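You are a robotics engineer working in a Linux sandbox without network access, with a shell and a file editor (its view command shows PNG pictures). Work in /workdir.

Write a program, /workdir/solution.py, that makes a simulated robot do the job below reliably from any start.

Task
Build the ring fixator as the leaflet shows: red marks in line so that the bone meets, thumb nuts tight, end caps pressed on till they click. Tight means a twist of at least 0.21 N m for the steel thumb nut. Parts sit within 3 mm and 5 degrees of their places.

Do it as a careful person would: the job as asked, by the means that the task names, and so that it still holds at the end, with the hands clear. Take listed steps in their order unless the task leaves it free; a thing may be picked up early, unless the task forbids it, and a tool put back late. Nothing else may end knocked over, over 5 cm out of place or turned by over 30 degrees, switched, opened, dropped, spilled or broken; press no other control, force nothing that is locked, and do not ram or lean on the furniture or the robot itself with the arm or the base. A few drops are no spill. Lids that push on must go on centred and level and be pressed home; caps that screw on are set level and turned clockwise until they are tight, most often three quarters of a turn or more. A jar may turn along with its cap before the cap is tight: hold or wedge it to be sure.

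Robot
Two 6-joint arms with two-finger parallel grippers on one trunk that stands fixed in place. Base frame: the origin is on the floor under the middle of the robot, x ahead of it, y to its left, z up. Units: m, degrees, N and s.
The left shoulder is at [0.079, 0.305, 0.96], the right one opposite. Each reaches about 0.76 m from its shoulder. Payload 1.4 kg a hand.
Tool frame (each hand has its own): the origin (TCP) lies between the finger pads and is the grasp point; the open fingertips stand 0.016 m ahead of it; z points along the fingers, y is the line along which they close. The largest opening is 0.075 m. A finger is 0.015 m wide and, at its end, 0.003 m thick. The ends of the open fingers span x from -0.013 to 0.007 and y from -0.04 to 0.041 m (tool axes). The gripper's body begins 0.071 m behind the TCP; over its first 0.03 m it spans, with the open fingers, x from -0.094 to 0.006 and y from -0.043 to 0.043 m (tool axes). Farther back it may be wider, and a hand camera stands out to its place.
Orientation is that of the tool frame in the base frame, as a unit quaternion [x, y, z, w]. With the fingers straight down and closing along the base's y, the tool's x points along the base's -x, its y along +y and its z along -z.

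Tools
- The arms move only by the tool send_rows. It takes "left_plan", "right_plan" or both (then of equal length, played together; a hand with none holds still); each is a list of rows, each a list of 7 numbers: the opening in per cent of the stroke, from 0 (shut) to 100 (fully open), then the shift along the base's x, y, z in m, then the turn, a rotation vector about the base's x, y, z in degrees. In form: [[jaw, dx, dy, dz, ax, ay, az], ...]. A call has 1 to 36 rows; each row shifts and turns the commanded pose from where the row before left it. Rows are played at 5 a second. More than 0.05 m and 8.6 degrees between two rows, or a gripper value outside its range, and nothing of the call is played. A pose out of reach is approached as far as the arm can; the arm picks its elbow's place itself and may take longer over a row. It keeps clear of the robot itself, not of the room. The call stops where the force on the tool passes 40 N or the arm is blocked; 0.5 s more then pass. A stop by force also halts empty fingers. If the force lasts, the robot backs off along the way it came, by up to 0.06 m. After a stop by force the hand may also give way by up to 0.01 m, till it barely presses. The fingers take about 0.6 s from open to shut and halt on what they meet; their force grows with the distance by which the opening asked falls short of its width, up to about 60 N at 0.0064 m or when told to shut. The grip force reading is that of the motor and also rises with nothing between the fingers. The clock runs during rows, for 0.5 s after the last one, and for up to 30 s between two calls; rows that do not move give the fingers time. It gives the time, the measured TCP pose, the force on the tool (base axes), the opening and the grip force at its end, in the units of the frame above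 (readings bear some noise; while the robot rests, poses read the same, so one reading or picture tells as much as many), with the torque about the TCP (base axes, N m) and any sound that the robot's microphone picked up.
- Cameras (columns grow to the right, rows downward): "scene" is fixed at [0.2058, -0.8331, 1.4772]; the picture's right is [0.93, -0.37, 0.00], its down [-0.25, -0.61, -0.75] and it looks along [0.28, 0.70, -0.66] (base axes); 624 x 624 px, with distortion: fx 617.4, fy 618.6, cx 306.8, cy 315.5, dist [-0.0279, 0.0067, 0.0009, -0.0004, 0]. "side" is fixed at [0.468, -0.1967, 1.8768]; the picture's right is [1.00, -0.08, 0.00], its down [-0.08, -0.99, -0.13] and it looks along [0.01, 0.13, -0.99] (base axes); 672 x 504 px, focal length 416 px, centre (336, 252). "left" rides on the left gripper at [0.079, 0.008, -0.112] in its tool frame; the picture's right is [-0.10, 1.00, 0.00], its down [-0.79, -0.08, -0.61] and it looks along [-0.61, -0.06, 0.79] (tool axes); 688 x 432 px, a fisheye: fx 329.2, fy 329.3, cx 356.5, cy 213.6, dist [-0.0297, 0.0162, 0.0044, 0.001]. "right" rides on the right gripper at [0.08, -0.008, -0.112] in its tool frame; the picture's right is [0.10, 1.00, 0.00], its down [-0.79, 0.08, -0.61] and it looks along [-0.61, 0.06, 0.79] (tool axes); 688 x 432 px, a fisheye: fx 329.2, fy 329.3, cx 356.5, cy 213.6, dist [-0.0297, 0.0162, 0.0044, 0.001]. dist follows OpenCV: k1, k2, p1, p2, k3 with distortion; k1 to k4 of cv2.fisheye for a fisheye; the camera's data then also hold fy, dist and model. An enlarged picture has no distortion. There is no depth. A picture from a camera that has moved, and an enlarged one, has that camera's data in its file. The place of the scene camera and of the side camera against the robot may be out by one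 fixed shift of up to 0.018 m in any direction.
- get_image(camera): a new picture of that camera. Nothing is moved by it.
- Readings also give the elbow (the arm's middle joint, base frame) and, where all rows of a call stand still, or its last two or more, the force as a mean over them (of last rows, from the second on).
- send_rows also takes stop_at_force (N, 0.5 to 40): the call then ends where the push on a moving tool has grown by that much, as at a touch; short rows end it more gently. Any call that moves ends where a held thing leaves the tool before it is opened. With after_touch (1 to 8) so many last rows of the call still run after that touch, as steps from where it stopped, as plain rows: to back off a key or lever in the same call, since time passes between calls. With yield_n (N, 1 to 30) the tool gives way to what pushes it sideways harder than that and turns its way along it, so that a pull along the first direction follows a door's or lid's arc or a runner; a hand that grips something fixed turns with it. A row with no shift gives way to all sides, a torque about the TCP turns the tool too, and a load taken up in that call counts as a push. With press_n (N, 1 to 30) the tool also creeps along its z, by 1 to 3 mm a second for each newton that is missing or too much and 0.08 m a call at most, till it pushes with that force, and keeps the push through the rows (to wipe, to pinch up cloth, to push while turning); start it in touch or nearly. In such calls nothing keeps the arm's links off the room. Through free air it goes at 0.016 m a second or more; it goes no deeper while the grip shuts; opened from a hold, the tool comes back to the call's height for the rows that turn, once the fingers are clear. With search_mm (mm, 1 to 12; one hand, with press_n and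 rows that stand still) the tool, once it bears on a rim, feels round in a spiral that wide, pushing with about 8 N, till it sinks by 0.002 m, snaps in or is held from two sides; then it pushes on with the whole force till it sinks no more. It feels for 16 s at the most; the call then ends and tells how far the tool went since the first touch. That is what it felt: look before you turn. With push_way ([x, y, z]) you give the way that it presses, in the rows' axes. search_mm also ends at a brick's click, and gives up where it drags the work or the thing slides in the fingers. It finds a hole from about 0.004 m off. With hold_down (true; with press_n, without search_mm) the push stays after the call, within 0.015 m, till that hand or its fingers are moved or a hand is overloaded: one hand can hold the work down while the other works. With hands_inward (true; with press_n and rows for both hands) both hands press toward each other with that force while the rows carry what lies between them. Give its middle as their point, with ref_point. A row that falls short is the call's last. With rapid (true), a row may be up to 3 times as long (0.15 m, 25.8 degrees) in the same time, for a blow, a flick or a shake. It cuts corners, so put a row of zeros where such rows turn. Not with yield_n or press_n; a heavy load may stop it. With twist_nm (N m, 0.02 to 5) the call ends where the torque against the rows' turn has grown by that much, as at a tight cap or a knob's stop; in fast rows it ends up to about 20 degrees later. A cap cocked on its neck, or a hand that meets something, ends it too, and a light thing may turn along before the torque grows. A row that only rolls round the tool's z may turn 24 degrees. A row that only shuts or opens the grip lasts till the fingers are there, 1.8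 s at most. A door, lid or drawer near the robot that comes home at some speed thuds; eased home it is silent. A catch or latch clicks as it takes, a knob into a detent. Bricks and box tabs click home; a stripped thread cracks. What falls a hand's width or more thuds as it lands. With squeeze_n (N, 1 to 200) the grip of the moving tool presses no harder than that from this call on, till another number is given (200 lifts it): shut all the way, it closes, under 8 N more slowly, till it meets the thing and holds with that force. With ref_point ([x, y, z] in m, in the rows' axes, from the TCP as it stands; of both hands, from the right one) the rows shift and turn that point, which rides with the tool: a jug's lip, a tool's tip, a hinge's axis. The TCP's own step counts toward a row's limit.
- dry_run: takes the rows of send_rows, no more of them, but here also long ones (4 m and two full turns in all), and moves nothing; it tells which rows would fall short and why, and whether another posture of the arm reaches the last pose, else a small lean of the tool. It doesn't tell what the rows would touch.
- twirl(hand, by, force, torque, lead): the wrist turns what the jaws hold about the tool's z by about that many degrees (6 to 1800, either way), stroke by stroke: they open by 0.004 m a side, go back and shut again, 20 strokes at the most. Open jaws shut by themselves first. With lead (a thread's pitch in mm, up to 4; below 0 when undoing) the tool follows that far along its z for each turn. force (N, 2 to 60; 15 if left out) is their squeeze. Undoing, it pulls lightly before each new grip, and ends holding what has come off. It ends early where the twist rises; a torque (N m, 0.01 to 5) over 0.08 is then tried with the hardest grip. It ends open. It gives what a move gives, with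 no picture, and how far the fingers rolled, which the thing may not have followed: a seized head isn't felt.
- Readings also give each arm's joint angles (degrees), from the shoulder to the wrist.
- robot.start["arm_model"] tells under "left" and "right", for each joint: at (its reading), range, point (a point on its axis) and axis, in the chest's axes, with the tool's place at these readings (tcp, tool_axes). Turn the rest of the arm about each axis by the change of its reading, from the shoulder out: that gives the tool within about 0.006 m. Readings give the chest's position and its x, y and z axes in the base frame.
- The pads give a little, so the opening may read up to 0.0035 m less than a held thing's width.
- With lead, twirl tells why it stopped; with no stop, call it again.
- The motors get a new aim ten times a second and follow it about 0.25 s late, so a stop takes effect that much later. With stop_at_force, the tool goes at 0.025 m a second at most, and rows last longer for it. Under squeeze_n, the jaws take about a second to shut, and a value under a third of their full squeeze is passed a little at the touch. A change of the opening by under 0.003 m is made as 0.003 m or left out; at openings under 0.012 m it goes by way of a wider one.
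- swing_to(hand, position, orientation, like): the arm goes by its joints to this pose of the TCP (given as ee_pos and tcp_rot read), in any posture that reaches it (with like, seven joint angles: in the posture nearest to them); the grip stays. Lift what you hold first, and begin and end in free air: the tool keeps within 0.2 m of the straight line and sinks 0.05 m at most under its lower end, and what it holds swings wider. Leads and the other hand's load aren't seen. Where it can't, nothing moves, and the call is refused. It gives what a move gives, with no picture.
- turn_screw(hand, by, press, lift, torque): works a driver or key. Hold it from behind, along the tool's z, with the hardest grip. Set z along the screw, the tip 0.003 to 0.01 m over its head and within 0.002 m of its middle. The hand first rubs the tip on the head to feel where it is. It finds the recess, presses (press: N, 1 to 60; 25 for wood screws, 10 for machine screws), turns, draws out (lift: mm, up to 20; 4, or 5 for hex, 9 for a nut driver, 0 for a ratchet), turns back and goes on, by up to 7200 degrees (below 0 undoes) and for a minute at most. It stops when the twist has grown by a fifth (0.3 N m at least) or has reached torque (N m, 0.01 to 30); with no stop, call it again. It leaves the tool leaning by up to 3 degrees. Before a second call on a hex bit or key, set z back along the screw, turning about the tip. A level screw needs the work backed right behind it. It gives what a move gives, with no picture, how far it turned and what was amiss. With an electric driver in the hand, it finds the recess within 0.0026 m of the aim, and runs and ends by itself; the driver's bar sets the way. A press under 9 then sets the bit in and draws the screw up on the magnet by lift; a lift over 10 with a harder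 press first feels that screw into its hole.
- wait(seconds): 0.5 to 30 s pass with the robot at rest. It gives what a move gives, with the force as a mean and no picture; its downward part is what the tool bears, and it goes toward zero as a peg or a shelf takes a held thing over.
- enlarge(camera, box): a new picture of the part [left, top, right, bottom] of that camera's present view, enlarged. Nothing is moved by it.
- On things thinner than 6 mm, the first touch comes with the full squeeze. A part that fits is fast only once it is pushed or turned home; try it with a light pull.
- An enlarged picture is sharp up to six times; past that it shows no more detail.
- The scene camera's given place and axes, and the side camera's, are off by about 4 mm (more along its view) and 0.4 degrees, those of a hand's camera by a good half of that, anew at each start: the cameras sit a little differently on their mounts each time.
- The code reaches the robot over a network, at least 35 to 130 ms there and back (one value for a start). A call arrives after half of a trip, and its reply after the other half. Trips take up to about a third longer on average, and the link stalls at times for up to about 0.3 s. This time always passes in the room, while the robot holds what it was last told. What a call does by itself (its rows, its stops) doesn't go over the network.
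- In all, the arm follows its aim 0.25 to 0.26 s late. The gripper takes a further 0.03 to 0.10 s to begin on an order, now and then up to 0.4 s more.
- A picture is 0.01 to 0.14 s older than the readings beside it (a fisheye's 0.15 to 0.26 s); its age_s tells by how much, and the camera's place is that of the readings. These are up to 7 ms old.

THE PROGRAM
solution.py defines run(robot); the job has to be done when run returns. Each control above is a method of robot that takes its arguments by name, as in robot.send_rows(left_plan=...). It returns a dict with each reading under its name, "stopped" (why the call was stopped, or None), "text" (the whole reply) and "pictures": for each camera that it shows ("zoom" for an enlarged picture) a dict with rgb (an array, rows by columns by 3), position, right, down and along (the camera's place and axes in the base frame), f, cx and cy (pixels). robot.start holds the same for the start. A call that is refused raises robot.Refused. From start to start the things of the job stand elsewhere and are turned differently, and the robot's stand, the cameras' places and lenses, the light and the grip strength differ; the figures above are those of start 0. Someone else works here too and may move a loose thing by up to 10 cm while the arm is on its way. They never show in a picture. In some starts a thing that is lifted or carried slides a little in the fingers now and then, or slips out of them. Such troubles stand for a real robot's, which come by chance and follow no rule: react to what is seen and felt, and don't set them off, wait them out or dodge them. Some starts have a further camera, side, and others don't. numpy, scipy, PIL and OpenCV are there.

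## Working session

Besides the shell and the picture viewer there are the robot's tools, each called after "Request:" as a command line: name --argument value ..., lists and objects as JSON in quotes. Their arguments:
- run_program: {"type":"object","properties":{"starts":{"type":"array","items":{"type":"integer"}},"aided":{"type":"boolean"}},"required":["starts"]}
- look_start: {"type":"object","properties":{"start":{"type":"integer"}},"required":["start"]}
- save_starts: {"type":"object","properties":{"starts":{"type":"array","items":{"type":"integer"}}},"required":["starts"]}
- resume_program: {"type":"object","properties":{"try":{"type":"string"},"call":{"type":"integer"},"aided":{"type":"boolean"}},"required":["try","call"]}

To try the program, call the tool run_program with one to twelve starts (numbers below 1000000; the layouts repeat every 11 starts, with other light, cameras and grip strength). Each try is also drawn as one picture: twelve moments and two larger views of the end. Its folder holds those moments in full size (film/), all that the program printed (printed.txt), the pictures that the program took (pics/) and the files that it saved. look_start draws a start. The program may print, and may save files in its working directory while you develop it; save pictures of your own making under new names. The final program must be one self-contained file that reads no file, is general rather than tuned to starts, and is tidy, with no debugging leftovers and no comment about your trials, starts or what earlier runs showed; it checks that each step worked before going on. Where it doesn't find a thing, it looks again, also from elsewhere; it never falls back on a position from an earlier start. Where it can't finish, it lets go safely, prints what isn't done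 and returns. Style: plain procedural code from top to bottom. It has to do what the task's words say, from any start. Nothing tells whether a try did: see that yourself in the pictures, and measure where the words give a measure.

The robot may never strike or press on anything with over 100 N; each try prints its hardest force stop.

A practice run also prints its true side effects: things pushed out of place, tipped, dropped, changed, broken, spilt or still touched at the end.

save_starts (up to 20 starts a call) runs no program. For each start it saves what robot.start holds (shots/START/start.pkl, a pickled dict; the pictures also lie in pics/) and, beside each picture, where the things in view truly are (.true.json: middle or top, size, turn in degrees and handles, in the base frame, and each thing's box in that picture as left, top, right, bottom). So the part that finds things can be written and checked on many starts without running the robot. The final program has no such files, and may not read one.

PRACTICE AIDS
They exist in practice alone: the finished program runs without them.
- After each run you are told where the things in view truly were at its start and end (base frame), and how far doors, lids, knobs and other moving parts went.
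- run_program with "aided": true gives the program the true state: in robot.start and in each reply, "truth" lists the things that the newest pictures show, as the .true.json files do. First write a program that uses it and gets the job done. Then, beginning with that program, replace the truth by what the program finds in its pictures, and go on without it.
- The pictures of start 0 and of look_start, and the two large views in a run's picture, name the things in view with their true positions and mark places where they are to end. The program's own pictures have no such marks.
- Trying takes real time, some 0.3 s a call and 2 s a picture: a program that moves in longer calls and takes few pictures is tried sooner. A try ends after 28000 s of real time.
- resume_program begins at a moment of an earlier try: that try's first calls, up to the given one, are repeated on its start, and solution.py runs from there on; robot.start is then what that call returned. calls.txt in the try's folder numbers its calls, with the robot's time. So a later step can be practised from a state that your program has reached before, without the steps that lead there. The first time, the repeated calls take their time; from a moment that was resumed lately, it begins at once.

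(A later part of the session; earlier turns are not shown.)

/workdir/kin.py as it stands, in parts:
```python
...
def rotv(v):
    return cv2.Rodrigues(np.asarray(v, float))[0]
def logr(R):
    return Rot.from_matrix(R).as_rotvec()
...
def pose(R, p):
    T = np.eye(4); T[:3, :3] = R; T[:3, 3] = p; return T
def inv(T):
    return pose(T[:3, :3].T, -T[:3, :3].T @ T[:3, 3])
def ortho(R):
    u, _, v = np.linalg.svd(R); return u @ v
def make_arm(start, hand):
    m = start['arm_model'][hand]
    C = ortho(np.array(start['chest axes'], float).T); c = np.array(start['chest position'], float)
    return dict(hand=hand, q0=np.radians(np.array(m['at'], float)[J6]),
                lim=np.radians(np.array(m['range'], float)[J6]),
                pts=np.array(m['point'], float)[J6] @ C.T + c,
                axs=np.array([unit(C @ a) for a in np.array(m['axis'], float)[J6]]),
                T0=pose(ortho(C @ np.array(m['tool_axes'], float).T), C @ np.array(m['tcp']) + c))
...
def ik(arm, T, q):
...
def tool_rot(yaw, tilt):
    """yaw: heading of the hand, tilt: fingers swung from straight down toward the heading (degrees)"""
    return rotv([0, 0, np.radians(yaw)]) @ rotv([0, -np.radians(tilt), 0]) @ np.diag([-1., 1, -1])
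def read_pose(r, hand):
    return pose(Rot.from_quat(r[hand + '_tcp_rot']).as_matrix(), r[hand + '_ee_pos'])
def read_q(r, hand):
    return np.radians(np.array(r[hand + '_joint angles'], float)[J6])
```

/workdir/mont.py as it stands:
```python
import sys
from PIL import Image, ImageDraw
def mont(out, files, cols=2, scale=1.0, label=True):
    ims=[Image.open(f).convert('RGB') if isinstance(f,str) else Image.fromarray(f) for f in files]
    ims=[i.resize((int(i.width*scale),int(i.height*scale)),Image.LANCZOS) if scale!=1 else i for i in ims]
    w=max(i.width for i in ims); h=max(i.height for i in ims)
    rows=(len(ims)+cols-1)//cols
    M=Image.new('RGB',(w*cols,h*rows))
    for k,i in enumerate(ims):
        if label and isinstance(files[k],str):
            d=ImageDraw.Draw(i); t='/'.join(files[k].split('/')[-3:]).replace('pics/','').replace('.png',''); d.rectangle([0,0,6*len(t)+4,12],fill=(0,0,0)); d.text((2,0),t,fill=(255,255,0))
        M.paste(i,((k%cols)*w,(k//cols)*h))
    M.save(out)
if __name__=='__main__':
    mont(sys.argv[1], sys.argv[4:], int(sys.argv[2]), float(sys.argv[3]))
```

```bash
cd /workdir; D=$(ls -d runs/* | tail -1); ls $D $D/pics; cut -c1-260 $D/printed.txt
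```

```text
runs/003_start0:
calls.txt
film
film.png
log.pkl
pics
printed.txt
solution.py

runs/003_start0/pics:
000_left.json
000_left.png
000_right.json
000_right.png
000_scene.json
000_scene.png
000_side.json
000_side.png
089_left.json
089_left.png
090_zoom.json
090_zoom.png
/workdir/runs/003_start0 ['.link', 'solution.py', 'printed.txt', 'pics']
t 3.8 real 2.2 err mm [-1.4  1.4  0.8] q-qcmd [-0.05 -0.28  0.02  0.51  0.04  0.29] qread-qm [-0.04 -0.01  0.03 -0.06 -0.05  0.  ] F [-1.8, 1.4, 0.4] None []
clock: 3.8
left_ee_pos: [0.4586, 0.0214, 1.0008]
left_tcp_rot: [0.27, 0.866, -0.127, 0.401]
left_force: [-1.8, 1.4, 0.4]
left_torque: [0.02, 0.01, -0.01]
left_opening: 0.0749
left_grip_force: 0.0
left_joint angles: [34.9, 13.2, 0.0, 96.8, 20.2, 90.0, 0.3]
left_elbow: [0.126, 0.2539, 1.217]
right_ee_pos: [0.1855, -0.5275, 1.0276]
right_tcp_rot: [0.001, 1.0, -0.006, -0.003]
right_force: [-0.3, 0.7, 0.6]
right_torque: [0.0, 0.03, 0.0]
right_opening: 0.0749
right_grip_force: 0.0
right_joint angles: [-52.9, 3.1, 0.0, 90.6, 86.0, 90.6, -52.8]
right_elbow: [0.0811, -0.327, 1.224]
left joints allow a turn about the tool's z of: [120.0, -120.0]
chest position: [0.0001, 0.0, 0.96]
chest axes: [[1.0, 0.0, 0.0], [0.0, 1.0, 0.0], [0.0, 0.0, 1.0]]
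t 4.6 real 0.5 err mm [-1.4  1.5  1. ] q-qcmd [-0.11 -0.32  0.04  0.5  -0.1   0.3 ] qread-qm [ 0.02  0.03  0.   -0.05 -0.01 -0.01] F [0.0, 0.3, 0.2] None []
t 6.1 real 0.9 err mm [-1.4  1.4  1.1] q-qcmd [-0.1  -0.31  0.    0.52 -0.09  0.31] qread-qm [ 0.01  0.02  0.04 -0.07 -0.02 -0.01] F [0.2, -0.1, -0.8] None []
t 6.9 real 0.7 err mm [-1.4  0.7  0.9] q-qcmd [ 0.01 -0.29  0.1   0.3   0.07  0.46] qread-qm [-0.03  0.04 -0.11  0.07 -0.05 -0.16] F [-1.7, 0.8, 0.3] None []
t 7.7 real 0.4 err mm [-1.6  0.3  1.4] q-qcmd [ 0.08 -0.38  0.17  0.17  0.09  0.36] qread-qm [-0.03  0.07 -0.13  0.1   0.06  0.05] F [-1.3, 0.2, 0.5] None []
t 8.4 real 0.4 err mm [-1.3 -0.2  0.8] q-qcmd [ 0.16 -0.23  0.1   0.12  0.25  0.37] qread-qm [-0.05  0.06 -0.11  0.05 -0.08 -0.05] F [-1.3, 0.9, -0.8] None []
t 9.2 real 0.4 err mm [-1.  -0.4  1.7] q-qcmd [ 0.17 -0.23 -0.03  0.16  0.29  0.36] qread-qm [ 0.01  0.01 -0.02  0.01 -0.09 -0.04] F [-0.4, 0.2, 0.5] None []
t 10.0 real 0.4 err mm [-1.9 -0.4  1.2] q-qcmd [ 0.24 -0.39  0.28  0.01  0.35  0.41] qread-qm [-0.    0.1  -0.07  0.07 -0.02 -0.08] F [1.0, -0.5, -0.5] None []
t 10.7 real 0.4 err mm [-1.2 -0.4  1.5] q-qcmd [ 0.18 -0.27  0.06  0.11  0.3   0.37] qread-qm [ 0.02  0.02  0.01 -0.03 -0.05 -0.04] F [-2.3, 0.8, 0.2] None []
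t 11.5 real 0.4 err mm [ 0.3 -0.8  1.8] q-qcmd [ 0.11  0.05 -0.41  0.26  0.25  0.33] qread-qm [ 0.03 -0.04  0.02 -0.09 -0.02 -0.1 ] F [-0.2, 0.2, 0.3] None []
t 12.2 real 0.6 err mm [ 0.  -0.7 -0.9] q-qcmd [ 0.11  0.31 -0.37  0.37  0.18  0.15] qread-qm [-0.04  0.06  0.02 -0.09 -0.08 -0.03] F [-0.2, 0.2, 0.3] None []
t 13.2 real 0.5 err mm [-0.1 -0.1 -0.8] q-qcmd [ 0.06  0.12 -0.06  0.11  0.16  0.08] qread-qm [ 0.05  0.11 -0.05 -0.03 -0.08 -0.06] F [1.8, -0.7, 0.5] None []
t 14.0 real 0.4 err mm [ 0.3  0.3 -1.3] q-qcmd [-0.07  0.14  0.03 -0.03 -0.09 -0.06] qread-qm [ 0.02  0.05 -0.09  0.1   0.14  0.07] F [1.0, -0.7, 1.8] None []
t 14.8 real 0.4 err mm [ 0.4  0.4 -1.5] q-qcmd [-0.05  0.17  0.02 -0.02  0.03 -0.09] qread-qm [ 0.03 -0.02 -0.03 -0.02 -0.   -0.  ] F [0.0, -1.1, 0.0] None []
t 15.5 real 0.4 err mm [ 0.3  0.3 -1.6] q-qcmd [-0.03  0.17  0.05 -0.04  0.04 -0.08] qread-qm [ 0.04  0.04 -0.   -0.01 -0.05 -0.03] F [1.1, -1.0, 1.0] None []
t 16.3 real 0.4 err mm [ 0.5  0.6 -1.3] q-qcmd [-0.14  0.12  0.08 -0.09 -0.21 -0.24] qread-qm [0.08 0.04 0.02 0.02 0.07 0.02] F [0.6, 0.1, 0.8] None []
t 17.0 real 0.4 err mm [ 0.2  0.  -1.6] q-qcmd [ 0.02  0.19  0.02 -0.04  0.07 -0.05] qread-qm [-0.05  0.02 -0.06 -0.04 -0.14 -0.07] F [0.7, -1.1, 1.2] None []
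t 17.8 real 0.7 err mm [ 0.6  0.1 -1.7] q-qcmd [-0.03  0.25 -0.03 -0.05  0.04 -0.08] qread-qm [-0.07  0.02 -0.04 -0.05 -0.14 -0.06] F [0.5, -0.5, -0.1] None []
t 18.6 real 0.4 err mm [ 0.3  0.4 -1.7] q-qcmd [-0.04  0.16  0.09 -0.07  0.03 -0.09] qread-qm [-0.03  0.06 -0.09  0.05 -0.16 -0.06] F [1.0, -0.1, 0.6] None []
t 19.3 real 0.4 err mm [ 0.2 -0.4 -1.8] q-qcmd [-0.01  0.3  -0.11  0.07 -0.12 -0.1 ] qread-qm [ 0.06 -0.03  0.08 -0.12  0.16  0.04] F [0.6, -0.3, 0.2] None []
t 20.1 real 0.4 err mm [ 0.6 -0.5 -0.5] q-qcmd [ 0.01  0.17 -0.08 -0.1   0.04  0.05] qread-qm [-0.04  0.05 -0.07  0.13 -0.04 -0.12] F [0.4, -0.9, 0.7] None []
t 20.9 real 0.4 err mm [-0.3  0.9 -0.7] q-qcmd [-0.07 -0.13  0.3  -0.14 -0.02  0.02] qread-qm [ 0.02  0.1  -0.13 -0.01  0.05  0.02] F [-1.7, 1.9, -0.5] None []
t 21.6 real 0.4 err mm [-1.3  0.5  0.5] q-qcmd [ 0.08 -0.38  0.42 -0.15  0.12  0.07] qread-qm [ 0.05  0.1  -0.02 -0.07  0.05  0.08] F [-0.7, 1.1, 0.1] None []
t 22.4 real 0.4 err mm [-2.  -0.6  0.6] q-qcmd [ 0.29 -0.43  0.52 -0.3   0.31  0.19] qread-qm [ 0.01  0.09 -0.09  0.   -0.01  0.07] F [-0.7, 0.3, 0.1] None []
t 23.2 real 0.6 err mm [-1.5 -0.9  1.2] q-qcmd [ 0.3  -0.39  0.41 -0.34  0.4   0.28] qread-qm [-0.03  0.   -0.05  0.06 -0.07 -0.01] F [-0.4, -0.3, 0.0] None []
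t 23.9 real 0.4 err mm [-1.4 -1.   1.1] q-qcmd [ 0.31 -0.37  0.42 -0.39  0.45  0.39] qread-qm [ 0.03  0.13 -0.12  0.03 -0.09 -0.  ] F [0.4, -0.7, -0.4] None []
t 24.7 real 0.4 err mm [-1.6 -0.8  1.5] q-qcmd [ 0.29 -0.46  0.46 -0.38  0.38  0.25] qread-qm [ 0.02  0.07 -0.02 -0.07  0.02  0.05] F [-2.3, 1.0, 0.0] None []
t 25.4 real 0.4 err mm [-0.3 -1.2  1.6] q-qcmd [ 0.24 -0.16  0.05 -0.23  0.4   0.35] qread-qm [ 0.01  0.02  0.08 -0.16 -0.02 -0.1 ] F [0.8, -1.3, 0.4] None []
t 26.2 real 0.4 err mm [ 0.8 -1.2  0.7] q-qcmd [ 0.2   0.07 -0.06 -0.33  0.46  0.27] qread-qm [ 0.    0.03 -0.02 -0.   -0.1  -0.07] F [0.7, 0.4, 0.2] None []
t 27.0 real 0.4 err mm [ 0.4 -1.8 -0.4] q-qcmd [ 0.29  0.17  0.02 -0.4   0.5   0.35] qread-qm [-0.05  0.08 -0.19  0.13 -0.05 -0.08] F [0.4, -1.1, 0.7] None []
t 27.7 real 0.4 err mm [ 0.5 -1.2 -0.6] q-qcmd [ 0.19  0.22 -0.09 -0.18  0.36  0.23] qread-qm [ 0.    0.07 -0.08 -0.04 -0.02 -0.01] F [0.8, -1.2, 0.2] None []
t 28.5 real 0.7 err mm [ 0.5 -1.2 -1.7] q-qcmd [ 0.17  0.31 -0.02 -0.25  0.32  0.23] qread-qm [ 0.06  0.02 -0.15  0.08  0.01 -0.05] F [1.4, -1.1, 1.2] None []
t 29.3 real 0.4 err mm [ 0.7 -2.  -0.2] q-qcmd [ 0.27  0.33 -0.33 -0.06  0.42  0.28] qread-qm [ 0.01  0.03 -0.03 -0.06 -0.   -0.04] F [0.3, -0.1, 0.2] None []
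t 30.0 real 0.4 err mm [ 0.1 -1.  -0.4] q-qcmd [ 0.14  0.07  0.07 -0.26  0.16  0.11] qread-qm [-0.    0.05 -0.14  0.09  0.17  0.07] F [-0.7, 0.3, -0.4] None []
t 30.8 real 0.4 err mm [-0.1  0.1 -0.1] q-qcmd [ 0.02 -0.1   0.22 -0.23  0.07  0.04] qread-qm [ 0.07 -0.01  0.01  0.01  0.07 -0.01] F [-0.1, -0.1, -0.6] None []
t 31.5 real 0.4 err mm [-0.3  1.3  0.5] q-qcmd [-0.11 -0.35  0.44 -0.29 -0.04 -0.16] qread-qm [ 0.05 -0.   -0.02  0.02  0.09  0.02] F [-0.3, 0.4, 0.3] None []
t 32.3 real 0.4 err mm [-0.1  1.3  0.5] q-qcmd [-0.12 -0.32  0.4  -0.28 -0.05 -0.17] qread-qm [ 0.02  0.02 -0.07 -0.05  0.02 -0.03] F [-0.7, 1.1, 0.0] None []
t 33.1 real 0.4 err mm [-0.8  0.9  1.3] q-qcmd [-0.01 -0.45  0.43 -0.23  0.07 -0.03] qread-qm [-0.04  0.01  0.11 -0.16 -0.09 -0.12] F [0.9, 0.1, -0.3] None []
t 33.8 real 0.7 err mm [-0.1  0.9  0.7] q-qcmd [-0.07 -0.31  0.39 -0.34  0.02 -0.06] qread-qm [-0.02  0.02  0.05 -0.11 -0.03 -0.04] F [-0.1, 0.3, -0.5] None []
t 34.6 real 0.4 err mm [0.  0.9 1.7] q-qcmd [-0.11 -0.41  0.36 -0.35 -0.07 -0.06] qread-qm [-0.02  0.06 -0.01 -0.07 -0.02 -0.1 ] F [-0.2, 0.2, -0.1] None []
t 35.4 real 0.4 err mm [-0.3  0.7  1.6] q-qcmd [-0.06 -0.42  0.4  -0.35 -0.09 -0.13] qread-qm [-0.    0.03 -0.03 -0.02  0.01  0.02] F [-0.3, -0.3, 0.4] None []
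t 36.1 real 0.4 err mm [-0.8  0.3  1.6] q-qcmd [ 0.04 -0.47  0.47 -0.39  0.04  0.03] qread-qm [-0.04  0.12 -0.08 -0.05  0.01  0.  ] F [-0.8, 0.5, -1.2] None []
t 36.9 real 0.4 err mm [-0.3  0.5  1.2] q-qcmd [-0.03 -0.4   0.47 -0.46 -0.01 -0.01] qread-qm [-0.01 -0.01 -0.06 -0.05 -0.03 -0.  ] F [-0.4, 0.4, -0.1] None []
t 37.6 real 0.4 err mm [-0.1 -0.3  1.4] q-qcmd [ 0.06 -0.33  0.4  -0.56  0.09  0.03] qread-qm [-0.04  0.07 -0.06 -0.02 -0.11 -0.1 ] F [-1.4, 0.3, 0.2] None []
t 38.4 real 0.4 err mm [0.3 0.3 1.5] q-qcmd [-0.1  -0.38  0.49 -0.66 -0.19 -0.16] qread-qm [ 0.09  0.16 -0.22  0.21  0.09  0.04] F [0.1, 0.6, -0.4] None []
t 39.2 real 0.7 err mm [ 0.6 -1.1  1.8] q-qcmd [ 0.1  -0.11  0.04 -0.41  0.12  0.05] qread-qm [ 0.03  0.05 -0.1   0.03 -0.04 -0.02] F [-0.3, -0.2, -0.1] None []
t 39.9 real 0.4 err mm [ 0.4 -1.5  0. ] q-qcmd [ 0.19  0.12 -0.01 -0.34  0.28  0.23] qread-qm [-0.03  0.08 -0.08  0.02 -0.02 -0.04] F [0.7, -0.7, -0.3] None []
t 40.7 real 0.4 err mm [ 0.2 -2.6  0. ] q-qcmd [ 0.33  0.23 -0.16 -0.28  0.34  0.22] qread-qm [ 0.07  0.02 -0.05 -0.06  0.    0.02] F [-0.2, 0.6, -0.1] None []
t 41.5 real 0.5 err mm [ 0.5 -2.3  0.4] q-qcmd [ 0.33  0.24 -0.26 -0.19  0.54  0.37] qread-qm [-0.    0.07  0.03  0.01 -0.11 -0.09] F [0.5, -1.2, -0.1] None []
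t 42.2 real 0.5 err mm [ 0.1 -2.1 -0.4] q-qcmd [ 0.27  0.21 -0.09 -0.25  0.31  0.3 ] qread-qm [-0.    0.05 -0.16  0.14  0.1   0.04] F [0.3, -0.6, 0.4] None []
t 43.0 real 0.5 err mm [ 0.3 -1.4 -1.7] q-qcmd [ 0.19  0.37 -0.16 -0.06  0.3   0.26] qread-qm [ 0.02  0.04  0.   -0.09  0.09  0.03] F [1.3, -0.8, -0.7] None []
t 43.8 real 0.4 err mm [-0.1 -1.2 -1.8] q-qcmd [ 0.17  0.19  0.17 -0.34  0.22  0.28] qread-qm [ 0.04 -0.03  0.07 -0.15  0.18  0.02] F [0.4, 0.4, 0.5] None []
t 44.5 real 0.7 err mm [-0.4 -0.7 -3.7] q-qcmd [ 0.23  0.24  0.42 -0.45  0.49  0.37] qread-qm [-0.02 -0.04  0.02 -0.09 -0.09 -0.07] F [-0.2, 0.3, 0.1] None []
t 45.3 real 0.5 err mm [-0.7 -0.6 -4.2] q-qcmd [ 0.18  0.17  0.63 -0.61  0.31  0.29] qread-qm [ 0.03  0.07 -0.09  0.02  0.08  0.01] F [0.5, -0.3, -0.6] None []
t 46.0 real 0.5 err mm [-0.5 -0.2 -3.9] q-qcmd [ 0.18  0.15  0.57 -0.51  0.45  0.33] qread-qm [-0.06  0.02 -0.12  0.08 -0.15 -0.04] F [-0.2, -0.1, -1.3] None []
t 46.8 real 0.5 err mm [-0.7 -0.6 -4. ] q-qcmd [ 0.18  0.15  0.61 -0.56  0.31  0.29] qread-qm [ 0.03  0.16 -0.14  0.08  0.08  0.01] F [-0.1, 0.2, -0.4] None []
t 47.6 real 0.5 err mm [-0.3 -0.2 -2.3] q-qcmd [ 0.11  0.1   0.32 -0.29  0.28  0.31] qread-qm [ 0.    0.04  0.06 -0.14  0.01 -0.01] F [1.7, -1.1, 0.9] None []
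t 48.4 real 0.4 err mm [-0.4 -0.6 -0.6] q-qcmd [ 0.16  0.11 -0.09  0.13  0.27  0.24] qread-qm [ 0.06 -0.    0.06 -0.11  0.12  0.06] F [0.8, 0.2, 0.4] None []
t 49.1 real 0.4 err mm [-0.1 -0.9 -0.3] q-qcmd [ 0.19  0.12 -0.1   0.02  0.38  0.34] qread-qm [-0.08 -0.05  0.06 -0.05 -0.08 -0.05] F [0.3, -0.9, 0.9] None []
t 49.9 real 0.7 err mm [-0.1 -1.   1. ] q-qcmd [ 0.16  0.   -0.15  0.02  0.23  0.22] qread-qm [ 0.05  0.04 -0.1  -0.01  0.17  0.07] F [0.1, -0.6, 0.3] None []
t 50.7 real 0.5 err mm [-0.7 -1.3  1.2] q-qcmd [ 0.24 -0.06 -0.12  0.07  0.24  0.18] qread-qm [ 0.07  0.06 -0.13  0.09  0.05  0.02] F [-0.5, -0.7, 0.0] None []
t 51.4 real 0.4 err mm [-0.4 -0.7  1.2] q-qcmd [ 0.15 -0.07 -0.14  0.12  0.23  0.25] qread-qm [ 0.06  0.02 -0.02 -0.02  0.06 -0.06] F [0.2, -0.2, 0.8] None []
t 52.2 real 0.4 err mm [-0.5 -0.2  1.3] q-qcmd [ 0.11 -0.24  0.15 -0.13  0.22  0.18] qread-qm [-0.    0.15 -0.2   0.18  0.07  0.02] F [1.8, -1.3, 0.1] None []
t 53.0 real 0.4 err mm [-1.  -1.2  1.9] q-qcmd [ 0.27 -0.21 -0.04  0.04  0.29  0.18] qread-qm [ 0.05  0.07 -0.12  0.06 -0.    0.12] F [0.6, -1.0, 0.9] None []
t 53.7 real 0.5 err mm [-1.  -0.9  1.7] q-qcmd [ 0.24 -0.26  0.07 -0.04  0.32  0.26] qread-qm [-0.03  0.06 -0.11  0.08 -0.03  0.03] F [0.1, 0.5, 0.4] None []
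t 54.5 real 0.4 err mm [-0.3 -0.7  3. ] q-qcmd [ 0.19 -0.33 -0.   -0.11  0.39  0.3 ] qread-qm [ 0.02  0.07 -0.13  0.09 -0.1  -0.11] F [0.6, -0.7, 1.2] None []
t 55.3 real 0.7 err mm [-0.7 -0.8  3.2] q-qcmd [ 0.17 -0.37 -0.01 -0.02  0.18  0.21] qread-qm [ 0.05  0.06 -0.1   0.05  0.11 -0.02] F [-0.5, 0.5, 1.7] None []
t 56.0 real 0.4 err mm [-0.7 -0.5  2.6] q-qcmd [ 0.2  -0.45  0.27 -0.31  0.38  0.27] qread-qm [-0.09  0.06 -0.25  0.18 -0.09 -0.08] F [0.6, -0.7, 1.1] None []
t 56.8 real 0.4 err mm [-0.6 -0.3  3.8] q-qcmd [ 0.17 -0.49  0.05 -0.04  0.36  0.25] qread-qm [ 0.04  0.04 -0.11  0.16 -0.07 -0.06] F [-0.8, 0.6, 0.7] None []
t 57.6 real 0.5 err mm [-0.4 -0.1  1.4] q-qcmd [ 0.16 -0.29  0.24 -0.26  0.44  0.25] qread-qm [-0.05  0.01 -0.03 -0.07 -0.14 -0.05] F [-1.6, 0.4, -0.2] None []
t 58.3 real 0.5 err mm [-0.8 -1.6  1.4] q-qcmd [ 0.31 -0.21  0.16 -0.31  0.34  0.16] qread-qm [ 0.   -0.01  0.13 -0.16 -0.05  0.03] F [2.2, -0.2, 0.2] None []
t 59.1 real 0.5 err mm [-0.7 -0.3 -0.2] q-qcmd [ 0.19 -0.2   0.42 -0.42  0.38  0.18] qread-qm [ 0.02  0.04  0.05 -0.1  -0.09  0.01] F [-0.2, 0.4, -1.3] None []
t 59.9 real 0.5 err mm [-1.  -0.3 -0.9] q-qcmd [ 0.2  -0.18  0.49 -0.41  0.36  0.2 ] qread-qm [ 0.01  0.07 -0.03 -0.05 -0.06 -0.01] F [-0.3, 0.2, -0.6] None []
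t 60.6 real 0.7 err mm [ 0.  -0.7  0.2] q-qcmd [ 0.14 -0.13  0.32 -0.52  0.28  0.19] qread-qm [-0.03  0.08 -0.17  0.11  0.02  0.01] F [-0.8, -0.5, -0.7] None []
t 61.4 real 0.5 err mm [-0.3 -0.2 -1.4] q-qcmd [ 0.13 -0.03  0.38 -0.41  0.32  0.19] qread-qm [-0.02  0.03  0.06 -0.14 -0.02  0.  ] F [0.2, -0.2, 0.0] None []
clock: 71.9
left_ee_pos: [0.4596, 0.0194, 0.9987]
left_tcp_rot: [0.271, 0.864, -0.126, 0.405]
left_force: [0.5, 0.5, -0.5]
left_mean force: [-0.05, 0.02, -0.17]
left_torque: [0.03, -0.05, 0.0]
left_opening: 0.0749
left_grip_force: 0.1
left_joint angles: [35.1, 13.5, 0.0, 97.1, 19.2, 90.3, 0.2]
left_elbow: [0.1269, 0.2529, 1.217]
right_ee_pos: [0.1855, -0.5275, 1.0276]
right_tcp_rot: [0.001, 1.0, -0.006, -0.003]
right_force: [0.6, 0.5, -0.1]
right_mean force: [-0.01, 0.01, 0.08]
right_torque: [0.01, 0.03, -0.01]
right_opening: 0.0749
right_grip_force: 0.0
right_joint angles: [-52.9, 3.0, 0.0, 90.6, 86.0, 90.6, -52.8]
right_elbow: [0.0811, -0.327, 1.224]
chest position: [0.0001, 0.0, 0.96]
chest axes: [[1.0, 0.0, 0.0], [0.0, 1.0, 0.0], [0.0, 0.0, 1.0]]
1.4016835689544678 taken
0.9357850551605225 5.83 times; it has an f, cx and cy of its own {'position': array([0.3518, 0.1049, 1.0102]), 'right': array([0.6198, 0.7811, 0.0752]), 'down': array([-0.0164, -0.0828,  0.9964]), 'along': array([ 0.7846, -0.6189, -0.0385]), 'f': 1920.1, 'cx':
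left hand would fall short: row 1 (row 1: the arm is stretched; short by 0.227 m and 0.0 degrees; no clear posture reaches the last pose from here)
```

```bash
cd /workdir; D=runs/003_start0; python3 mont.py tmp/a.png 2 1 $D/pics/089_left.png $D/pics/090_zoom.png; ls $D/film; python3 -c "
from PIL import Image; print(Image.open('$D/film.png').size, Image.open('$D/film/'+__import__('os').listdir('$D/film')[0]).size)"
```

```text
00_0s.png
01_6s.png
02_11s.png
03_22s.png
04_28s.png
05_33s.png
06_38s.png
07_44s.png
08_49s.png
09_60s.png
10_72s.png
11_72s.png
(1280, 1000) (640, 400)
```

View /workdir/tmp/a.png

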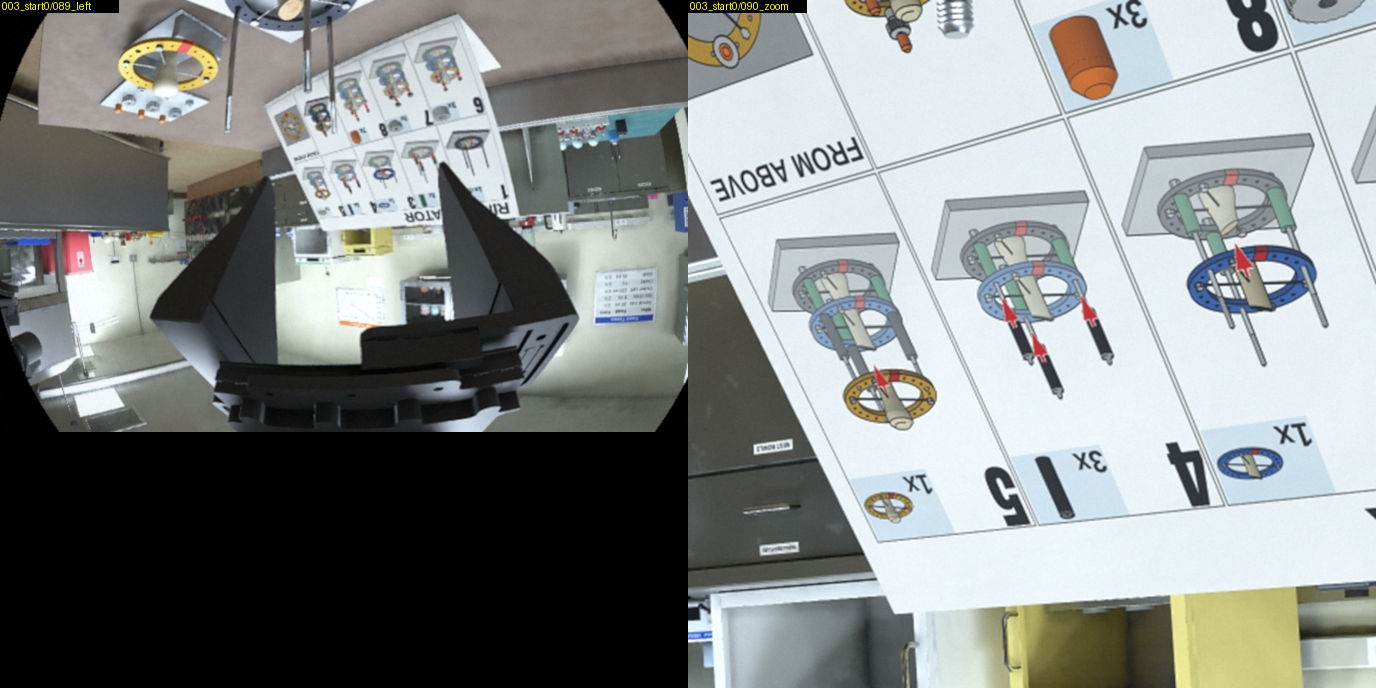

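View /workdir/runs/003_start0/film.png

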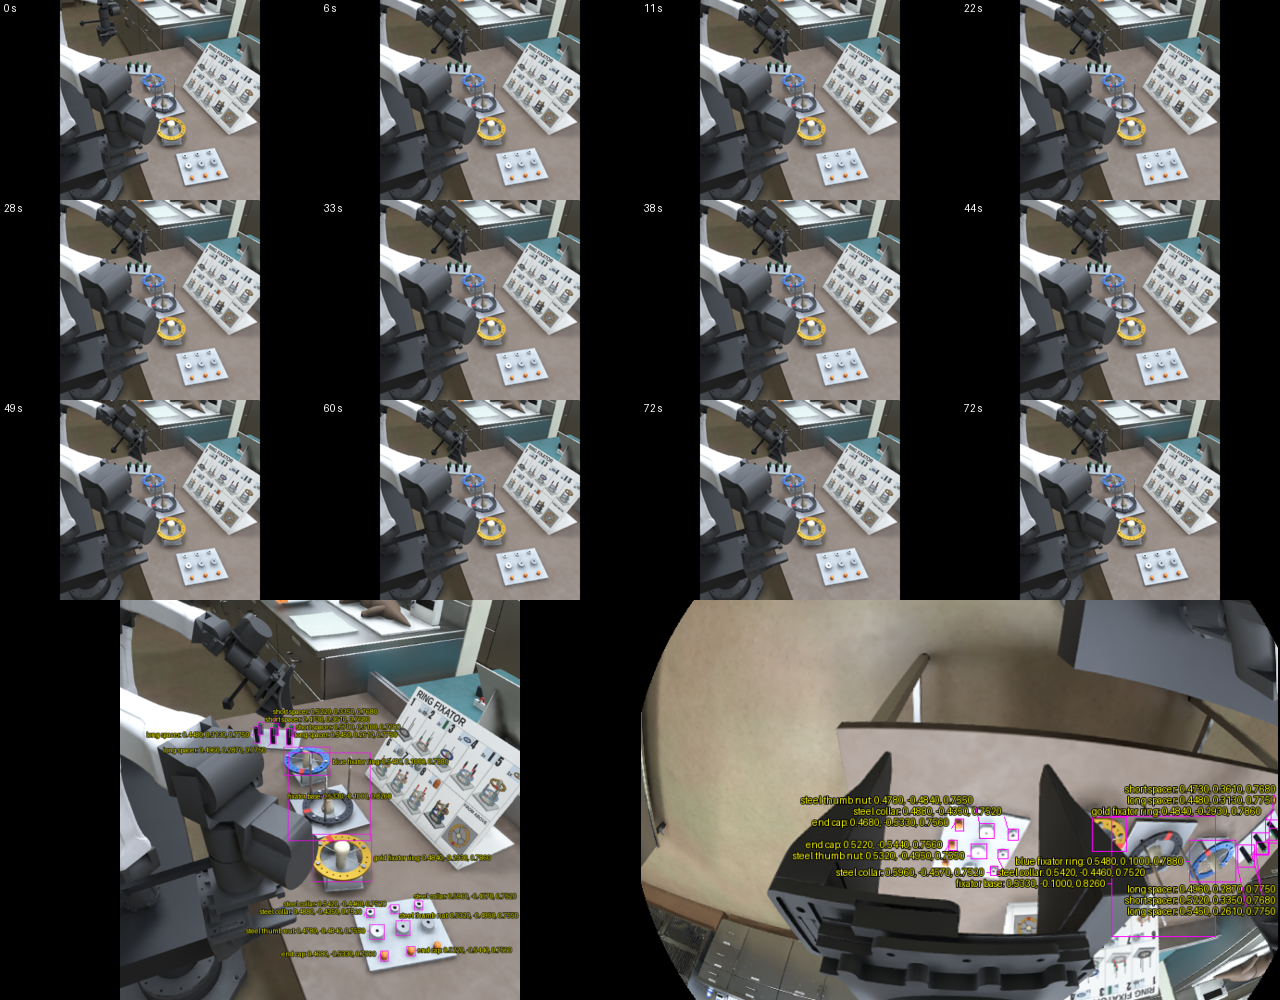

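```bash
cd /workdir; cat > cam.py << 'EOF'

def cam_pose(pic):
    return pose(ortho(np.array([pic['right'], pic['down'], pic['along']], float).T), pic['position'])
def to_pixels(pic, X):
    """X: points in the camera's axes"""
    X = np.asarray(X, float)
    x, y, z = X[..., 0], X[..., 1], X[..., 2]
    k = pic.get('dist')
    if pic.get('model') == 'fisheye':
        r = np.hypot(x, y) + 1e-12; t = np.arctan2(r, z); t2 = t * t
        s = t * (1 + t2 * (k[0] + t2 * (k[1] + t2 * (k[2] + t2 * k[3])))) / r
        a, b = x * s, y * s
    else:
        z = np.maximum(z, 1e-4); a, b = x / z, y / z
        if k is not None:
            r2 = np.minimum(a * a + b * b, 2); s = 1 + r2 * (k[0] + r2 * (k[1] + r2 * k[4]))
            a, b = (a * s + 2 * k[2] * a * b + k[3] * (r2 + 2 * a * a), b * s + k[2] * (r2 + 2 * b * b) + 2 * k[3] * a * b)
    return np.stack([pic['cx'] + pic['f'] * a, pic['cy'] + pic.get('fy', pic['f']) * b], -1)
def apply(T, X):
    return np.asarray(X, float) @ T[:3, :3].T + T[:3, 3]
def project(pic, X):
    return to_pixels(pic, apply(inv(cam_pose(pic)), X))
def rays(pic, uv):
    uv = np.asarray(uv, float).reshape(-1, 1, 2)
    K = np.array([[pic['f'], 0, pic['cx']], [0, pic.get('fy', pic['f']), pic['cy']], [0, 0, 1.]])
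    if pic.get('model') == 'fisheye':
        n = cv2.fisheye.undistortPoints(uv, K, np.array(pic['dist'], float))
    else:
        n = cv2.undistortPoints(uv, K, None if pic.get('dist') is None else np.array(pic['dist'], float))
    d = np.c_[n.reshape(-1, 2), np.ones(len(uv))]
    return d / np.linalg.norm(d, axis=1)[:, None]
EOF
cat > xlib.py << 'EOF'

ST = {}
LOG = []
def setup(robot):
    S = robot.start; ST['robot'] = robot; ST['r'] = S
    for h in ('left', 'right'):
        a = make_arm(S, h); a['cmd'] = read_pose(S, h); a['q'] = ik(a, a['cmd'], read_q(S, h))[0]; a['jaw'] = 100
        a['mount'] = inv(read_pose(S, h)) @ cam_pose(S['pictures'][h]); a['lens'] = S['pictures'][h]
        ST[h] = a
def note(r, tag=''):
    ST['r'] = r
    LOG.append((tag, {k: v for k, v in r.items() if k != 'pictures'}))
    return r
def play(h, Ts, jaw=None, **kw):
    a = ST[h]
    if jaw is not None: a['jaw'] = jaw
    rows = []; C = a['cmd']
    for T in Ts:
        rows.append([float(a['jaw'])] + [float(x) for x in T[:3, 3] - C[:3, 3]] + [float(x) for x in np.degrees(logr(T[:3, :3] @ C[:3, :3].T))]); C = T
    for i in range(0, len(rows), 36):
        r = note(ST['robot'].send_rows(**{h + '_plan': rows[i:i + 36]}, **kw))
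        if r['stopped']: print('STOPPED', r['stopped']); break
    a['cmd'] = C.copy(); a['q'] = ik(a, C, a['q'])[0]
    return r
def line(h, T, step=0.025, turn=6, hold=0, **kw):
    C = ST[h]['cmd']; d = T[:3, 3] - C[:3, 3]; w = logr(T[:3, :3] @ C[:3, :3].T)
    n = int(max(1, np.ceil(np.linalg.norm(d) / step), np.ceil(np.degrees(np.linalg.norm(w)) / turn)))
    q, e = ik(ST[h], T, ST[h]['q'])
    if e > 1e-3: print('UNREACHABLE', h, T[:3, 3], e)
    return play(h, [pose(rotv(w * k / n) @ C[:3, :3], C[:3, 3] + d * k / n) for k in range(1, n + 1)] + [T] * hold, **kw)
def lens_now(c):
    if c in ('left', 'right'):
        T = read_pose(ST['r'], c) @ ST[c]['mount']; p = dict(ST[c]['lens'])
        p.update(position=T[:3, 3], right=T[:3, 0], down=T[:3, 1], along=T[:3, 2]); return p
    return ST['robot'].start['pictures'][c]
PICS = []
def keep(p, tag):
    from PIL import Image
    Image.fromarray(p['rgb']).save('%s.png' % tag)
    pickle.dump((dict(p), {k: v for k, v in ST['r'].items() if k not in ('pictures', 'arm_model')}), open('%s.pkl' % tag, 'wb'))
    return p
def shot(c, tag):
    return keep(ST['robot'].get_image(camera=c)['pictures'][c], tag)
def zoom(c, X, size, tag):
    p = lens_now(c); u, v = project(p, X); H, W = p['rgb'].shape[:2]
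    s = size / 2
    u = np.clip(u, s, W - s); v = np.clip(v, s, H - s)
    return keep(ST['robot'].enlarge(camera=c, box=[int(u - s), int(v - s), int(u + s), int(v + s)])['pictures']['zoom'], tag)
def P(yaw, tilt, p): return pose(tool_rot(yaw, tilt), p)
EOF
cat > e2.py << 'EOF'
def run(robot):
    setup(robot)
    R, L = 'right', 'left'
    line(R, P(-20, 30, [0.47, -0.484, 0.80]))
    shot(R, 'a_tray')
    zoom(R, [0.478, -0.484, 0.76], 116, 'a_nut'); zoom(R, [0.488, -0.435, 0.755], 116, 'a_col'); zoom(R, [0.468, -0.533, 0.756], 116, 'a_cap')
    zoom(R, [0.53, -0.495, 0.756], 350, 'a_all')
    zoom('scene', [0.47, -0.484, 0.88], 200, 'a_scene')
    line(R, P(-20, 45, [0.44, -0.47, 0.775]))
    shot(R, 'b_tray')
    zoom(R, [0.478, -0.484, 0.76], 116, 'b_nut'); zoom(R, [0.488, -0.435, 0.755], 116, 'b_col'); zoom(R, [0.468, -0.533, 0.756], 116, 'b_cap')
    zoom('scene', [0.42, -0.47, 0.83], 200, 'b_scene')
    line(R, P(0, 20, [0.44, -0.3, 0.88]))
    shot(R, 'c_gold'); zoom(R, [0.484, -0.293, 0.79], 330, 'c_goldz')
    line(R, P(25, 30, [0.46, -0.14, 0.96]))
    line(R, P(25, 30, [0.503, -0.152, 0.94]))
    shot(R, 'd_base'); zoom(R, [0.503, -0.152, 0.90], 116, 'd_rod'); zoom(R, [0.533, -0.1, 0.79], 260, 'd_ring')
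    line(R, P(25, 10, [0.45, -0.14, 0.94]))
    shot(R, 'e_base'); zoom(R, [0.533, -0.1, 0.77], 300, 'e_ring'); zoom(R, [0.503, -0.152, 0.77], 116, 'e_hole'); zoom(R, [0.593, -0.1, 0.77], 116, 'e_hole2')
    line(L, P(0, 30, [0.44, 0.33, 0.84]))
    shot(L, 'f_sp'); zoom(L, [0.448, 0.313, 0.79], 116, 'f_long'); zoom(L, [0.473, 0.361, 0.78], 116, 'f_short')
    line(L, P(-20, 20, [0.46, 0.15, 0.88]))
    shot(L, 'g_blue'); zoom(L, [0.548, 0.1, 0.79], 260, 'g_bluez')
    line(L, P(0, 35, [0.42, 0.12, 1.0]))
    line(R, P(90, 55, [0.42, -0.06, 1.04]))
    shot(R, 'h_grip'); zoom(R, [0.42, 0.12, 1.0], 116, 'h_gripz')
    line(L, P(0, 35, [0.42, 0.12, 1.0]), jaw=20)
    zoom(R, [0.39, 0.12, 1.05], 350, 'h_grip2'); shot(L, 'h_own')
    zoom('side', [0.42, 0.12, 1.0], 200, 'h_side')
EOF
cat kin.py cam.py xlib.py e2.py > solution.py
```

```text
(no output)
```

Request:
run_program --starts '[0]'

```text
start 0: the program ran to its end; ended at 32 s after 41 calls; force stops 0; side effects: none; picture: runs/004_start0/film.png
truly, at the start (base frame, m): fixator base middle [0.533, -0.1, 0.826], turned -90.0 degrees; blue fixator ring middle [0.548, 0.1, 0.788], turned -35.0 degrees; gold fixator ring middle [0.484, -0.293, 0.786], turned -177.0 degrees; long spacer middle [0.448, 0.313, 0.775], turned -118.0 degrees; short spacer middle [0.473, 0.361, 0.768], turned -118.0 degrees; steel collar middle [0.488, -0.435, 0.752], turned -102.0 degrees; long spacer middle [0.496, 0.287, 0.775], turned -118.0 degrees; short spacer middle [0.522, 0.335, 0.768], turned -118.0 degrees; steel collar middle [0.542, -0.446, 0.752], turned -102.0 degrees; long spacer middle [0.545, 0.261, 0.775], turned -118.0 degrees; short spacer middle [0.57, 0.31, 0.768], turned -118.0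 degrees; steel collar middle [0.596, -0.457, 0.752], turned -102.0 degrees; steel thumb nut middle [0.478, -0.484, 0.755], turned -102.0 degrees; end cap middle [0.468, -0.533, 0.756], turned -102.0 degrees; steel thumb nut middle [0.532, -0.495, 0.755], turned -102.0 degrees; end cap middle [0.522, -0.544, 0.756], turned -102.0 degrees
truly, at the end (base frame, m): fixator base middle [0.533, -0.1, 0.826], turned -90.0 degrees; blue fixator ring middle [0.548, 0.1, 0.788], turned -35.0 degrees; gold fixator ring middle [0.484, -0.293, 0.786], turned -177.0 degrees; long spacer middle [0.448, 0.313, 0.775], turned -118.0 degrees; short spacer middle [0.473, 0.361, 0.768], turned -118.0 degrees; steel collar middle [0.488, -0.435, 0.752], turned -102.0 degrees; long spacer middle [0.496, 0.287, 0.775], turned -118.0 degrees; short spacer middle [0.522, 0.335, 0.768], turned -118.0 degrees; steel collar middle [0.542, -0.446, 0.752], turned -102.0 degrees; long spacer middle [0.545, 0.261, 0.775], turned -118.0 degrees; short spacer middle [0.57, 0.31, 0.768], turned -118.0 degrees; steel collar middle [0.596, -0.457, 0.752], turned -102.0 degrees; steel thumb nut middle [0.478, -0.484, 0.755], turned -102.0 degrees; end cap middle [0.468, -0.533, 0.756], turned -102.0 degrees; steel thumb nut middle [0.532, -0.495, 0.755], turned -102.0 degrees; end cap middle [0.522, -0.544, 0.756], turned -102.0 degrees
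```

```bash
cd /workdir; D=$(ls -d runs/* | tail -1); cat $D/printed.txt; python3 mont.py tmp/a.png 3 0.75 $D/a_{nut,col,cap}.png $D/b_{nut,col,cap}.png; python3 mont.py tmp/b.png 3 0.75 $D/a_{tray,all,scene}.png $D/b_{tray,scene}.png $D/c_goldz.png;  python3 mont.py tmp/c.png 3 0.75 $D/d_{base,rod,ring}.png $D/e_{ring,hole,hole2}.png; python3 mont.py tmp/d.png 3 0.75 $D/f_{long,short}.png $D/g_bluez.png $D/h_{grip,gripz,grip2}.png
```

```text
(no output)
```

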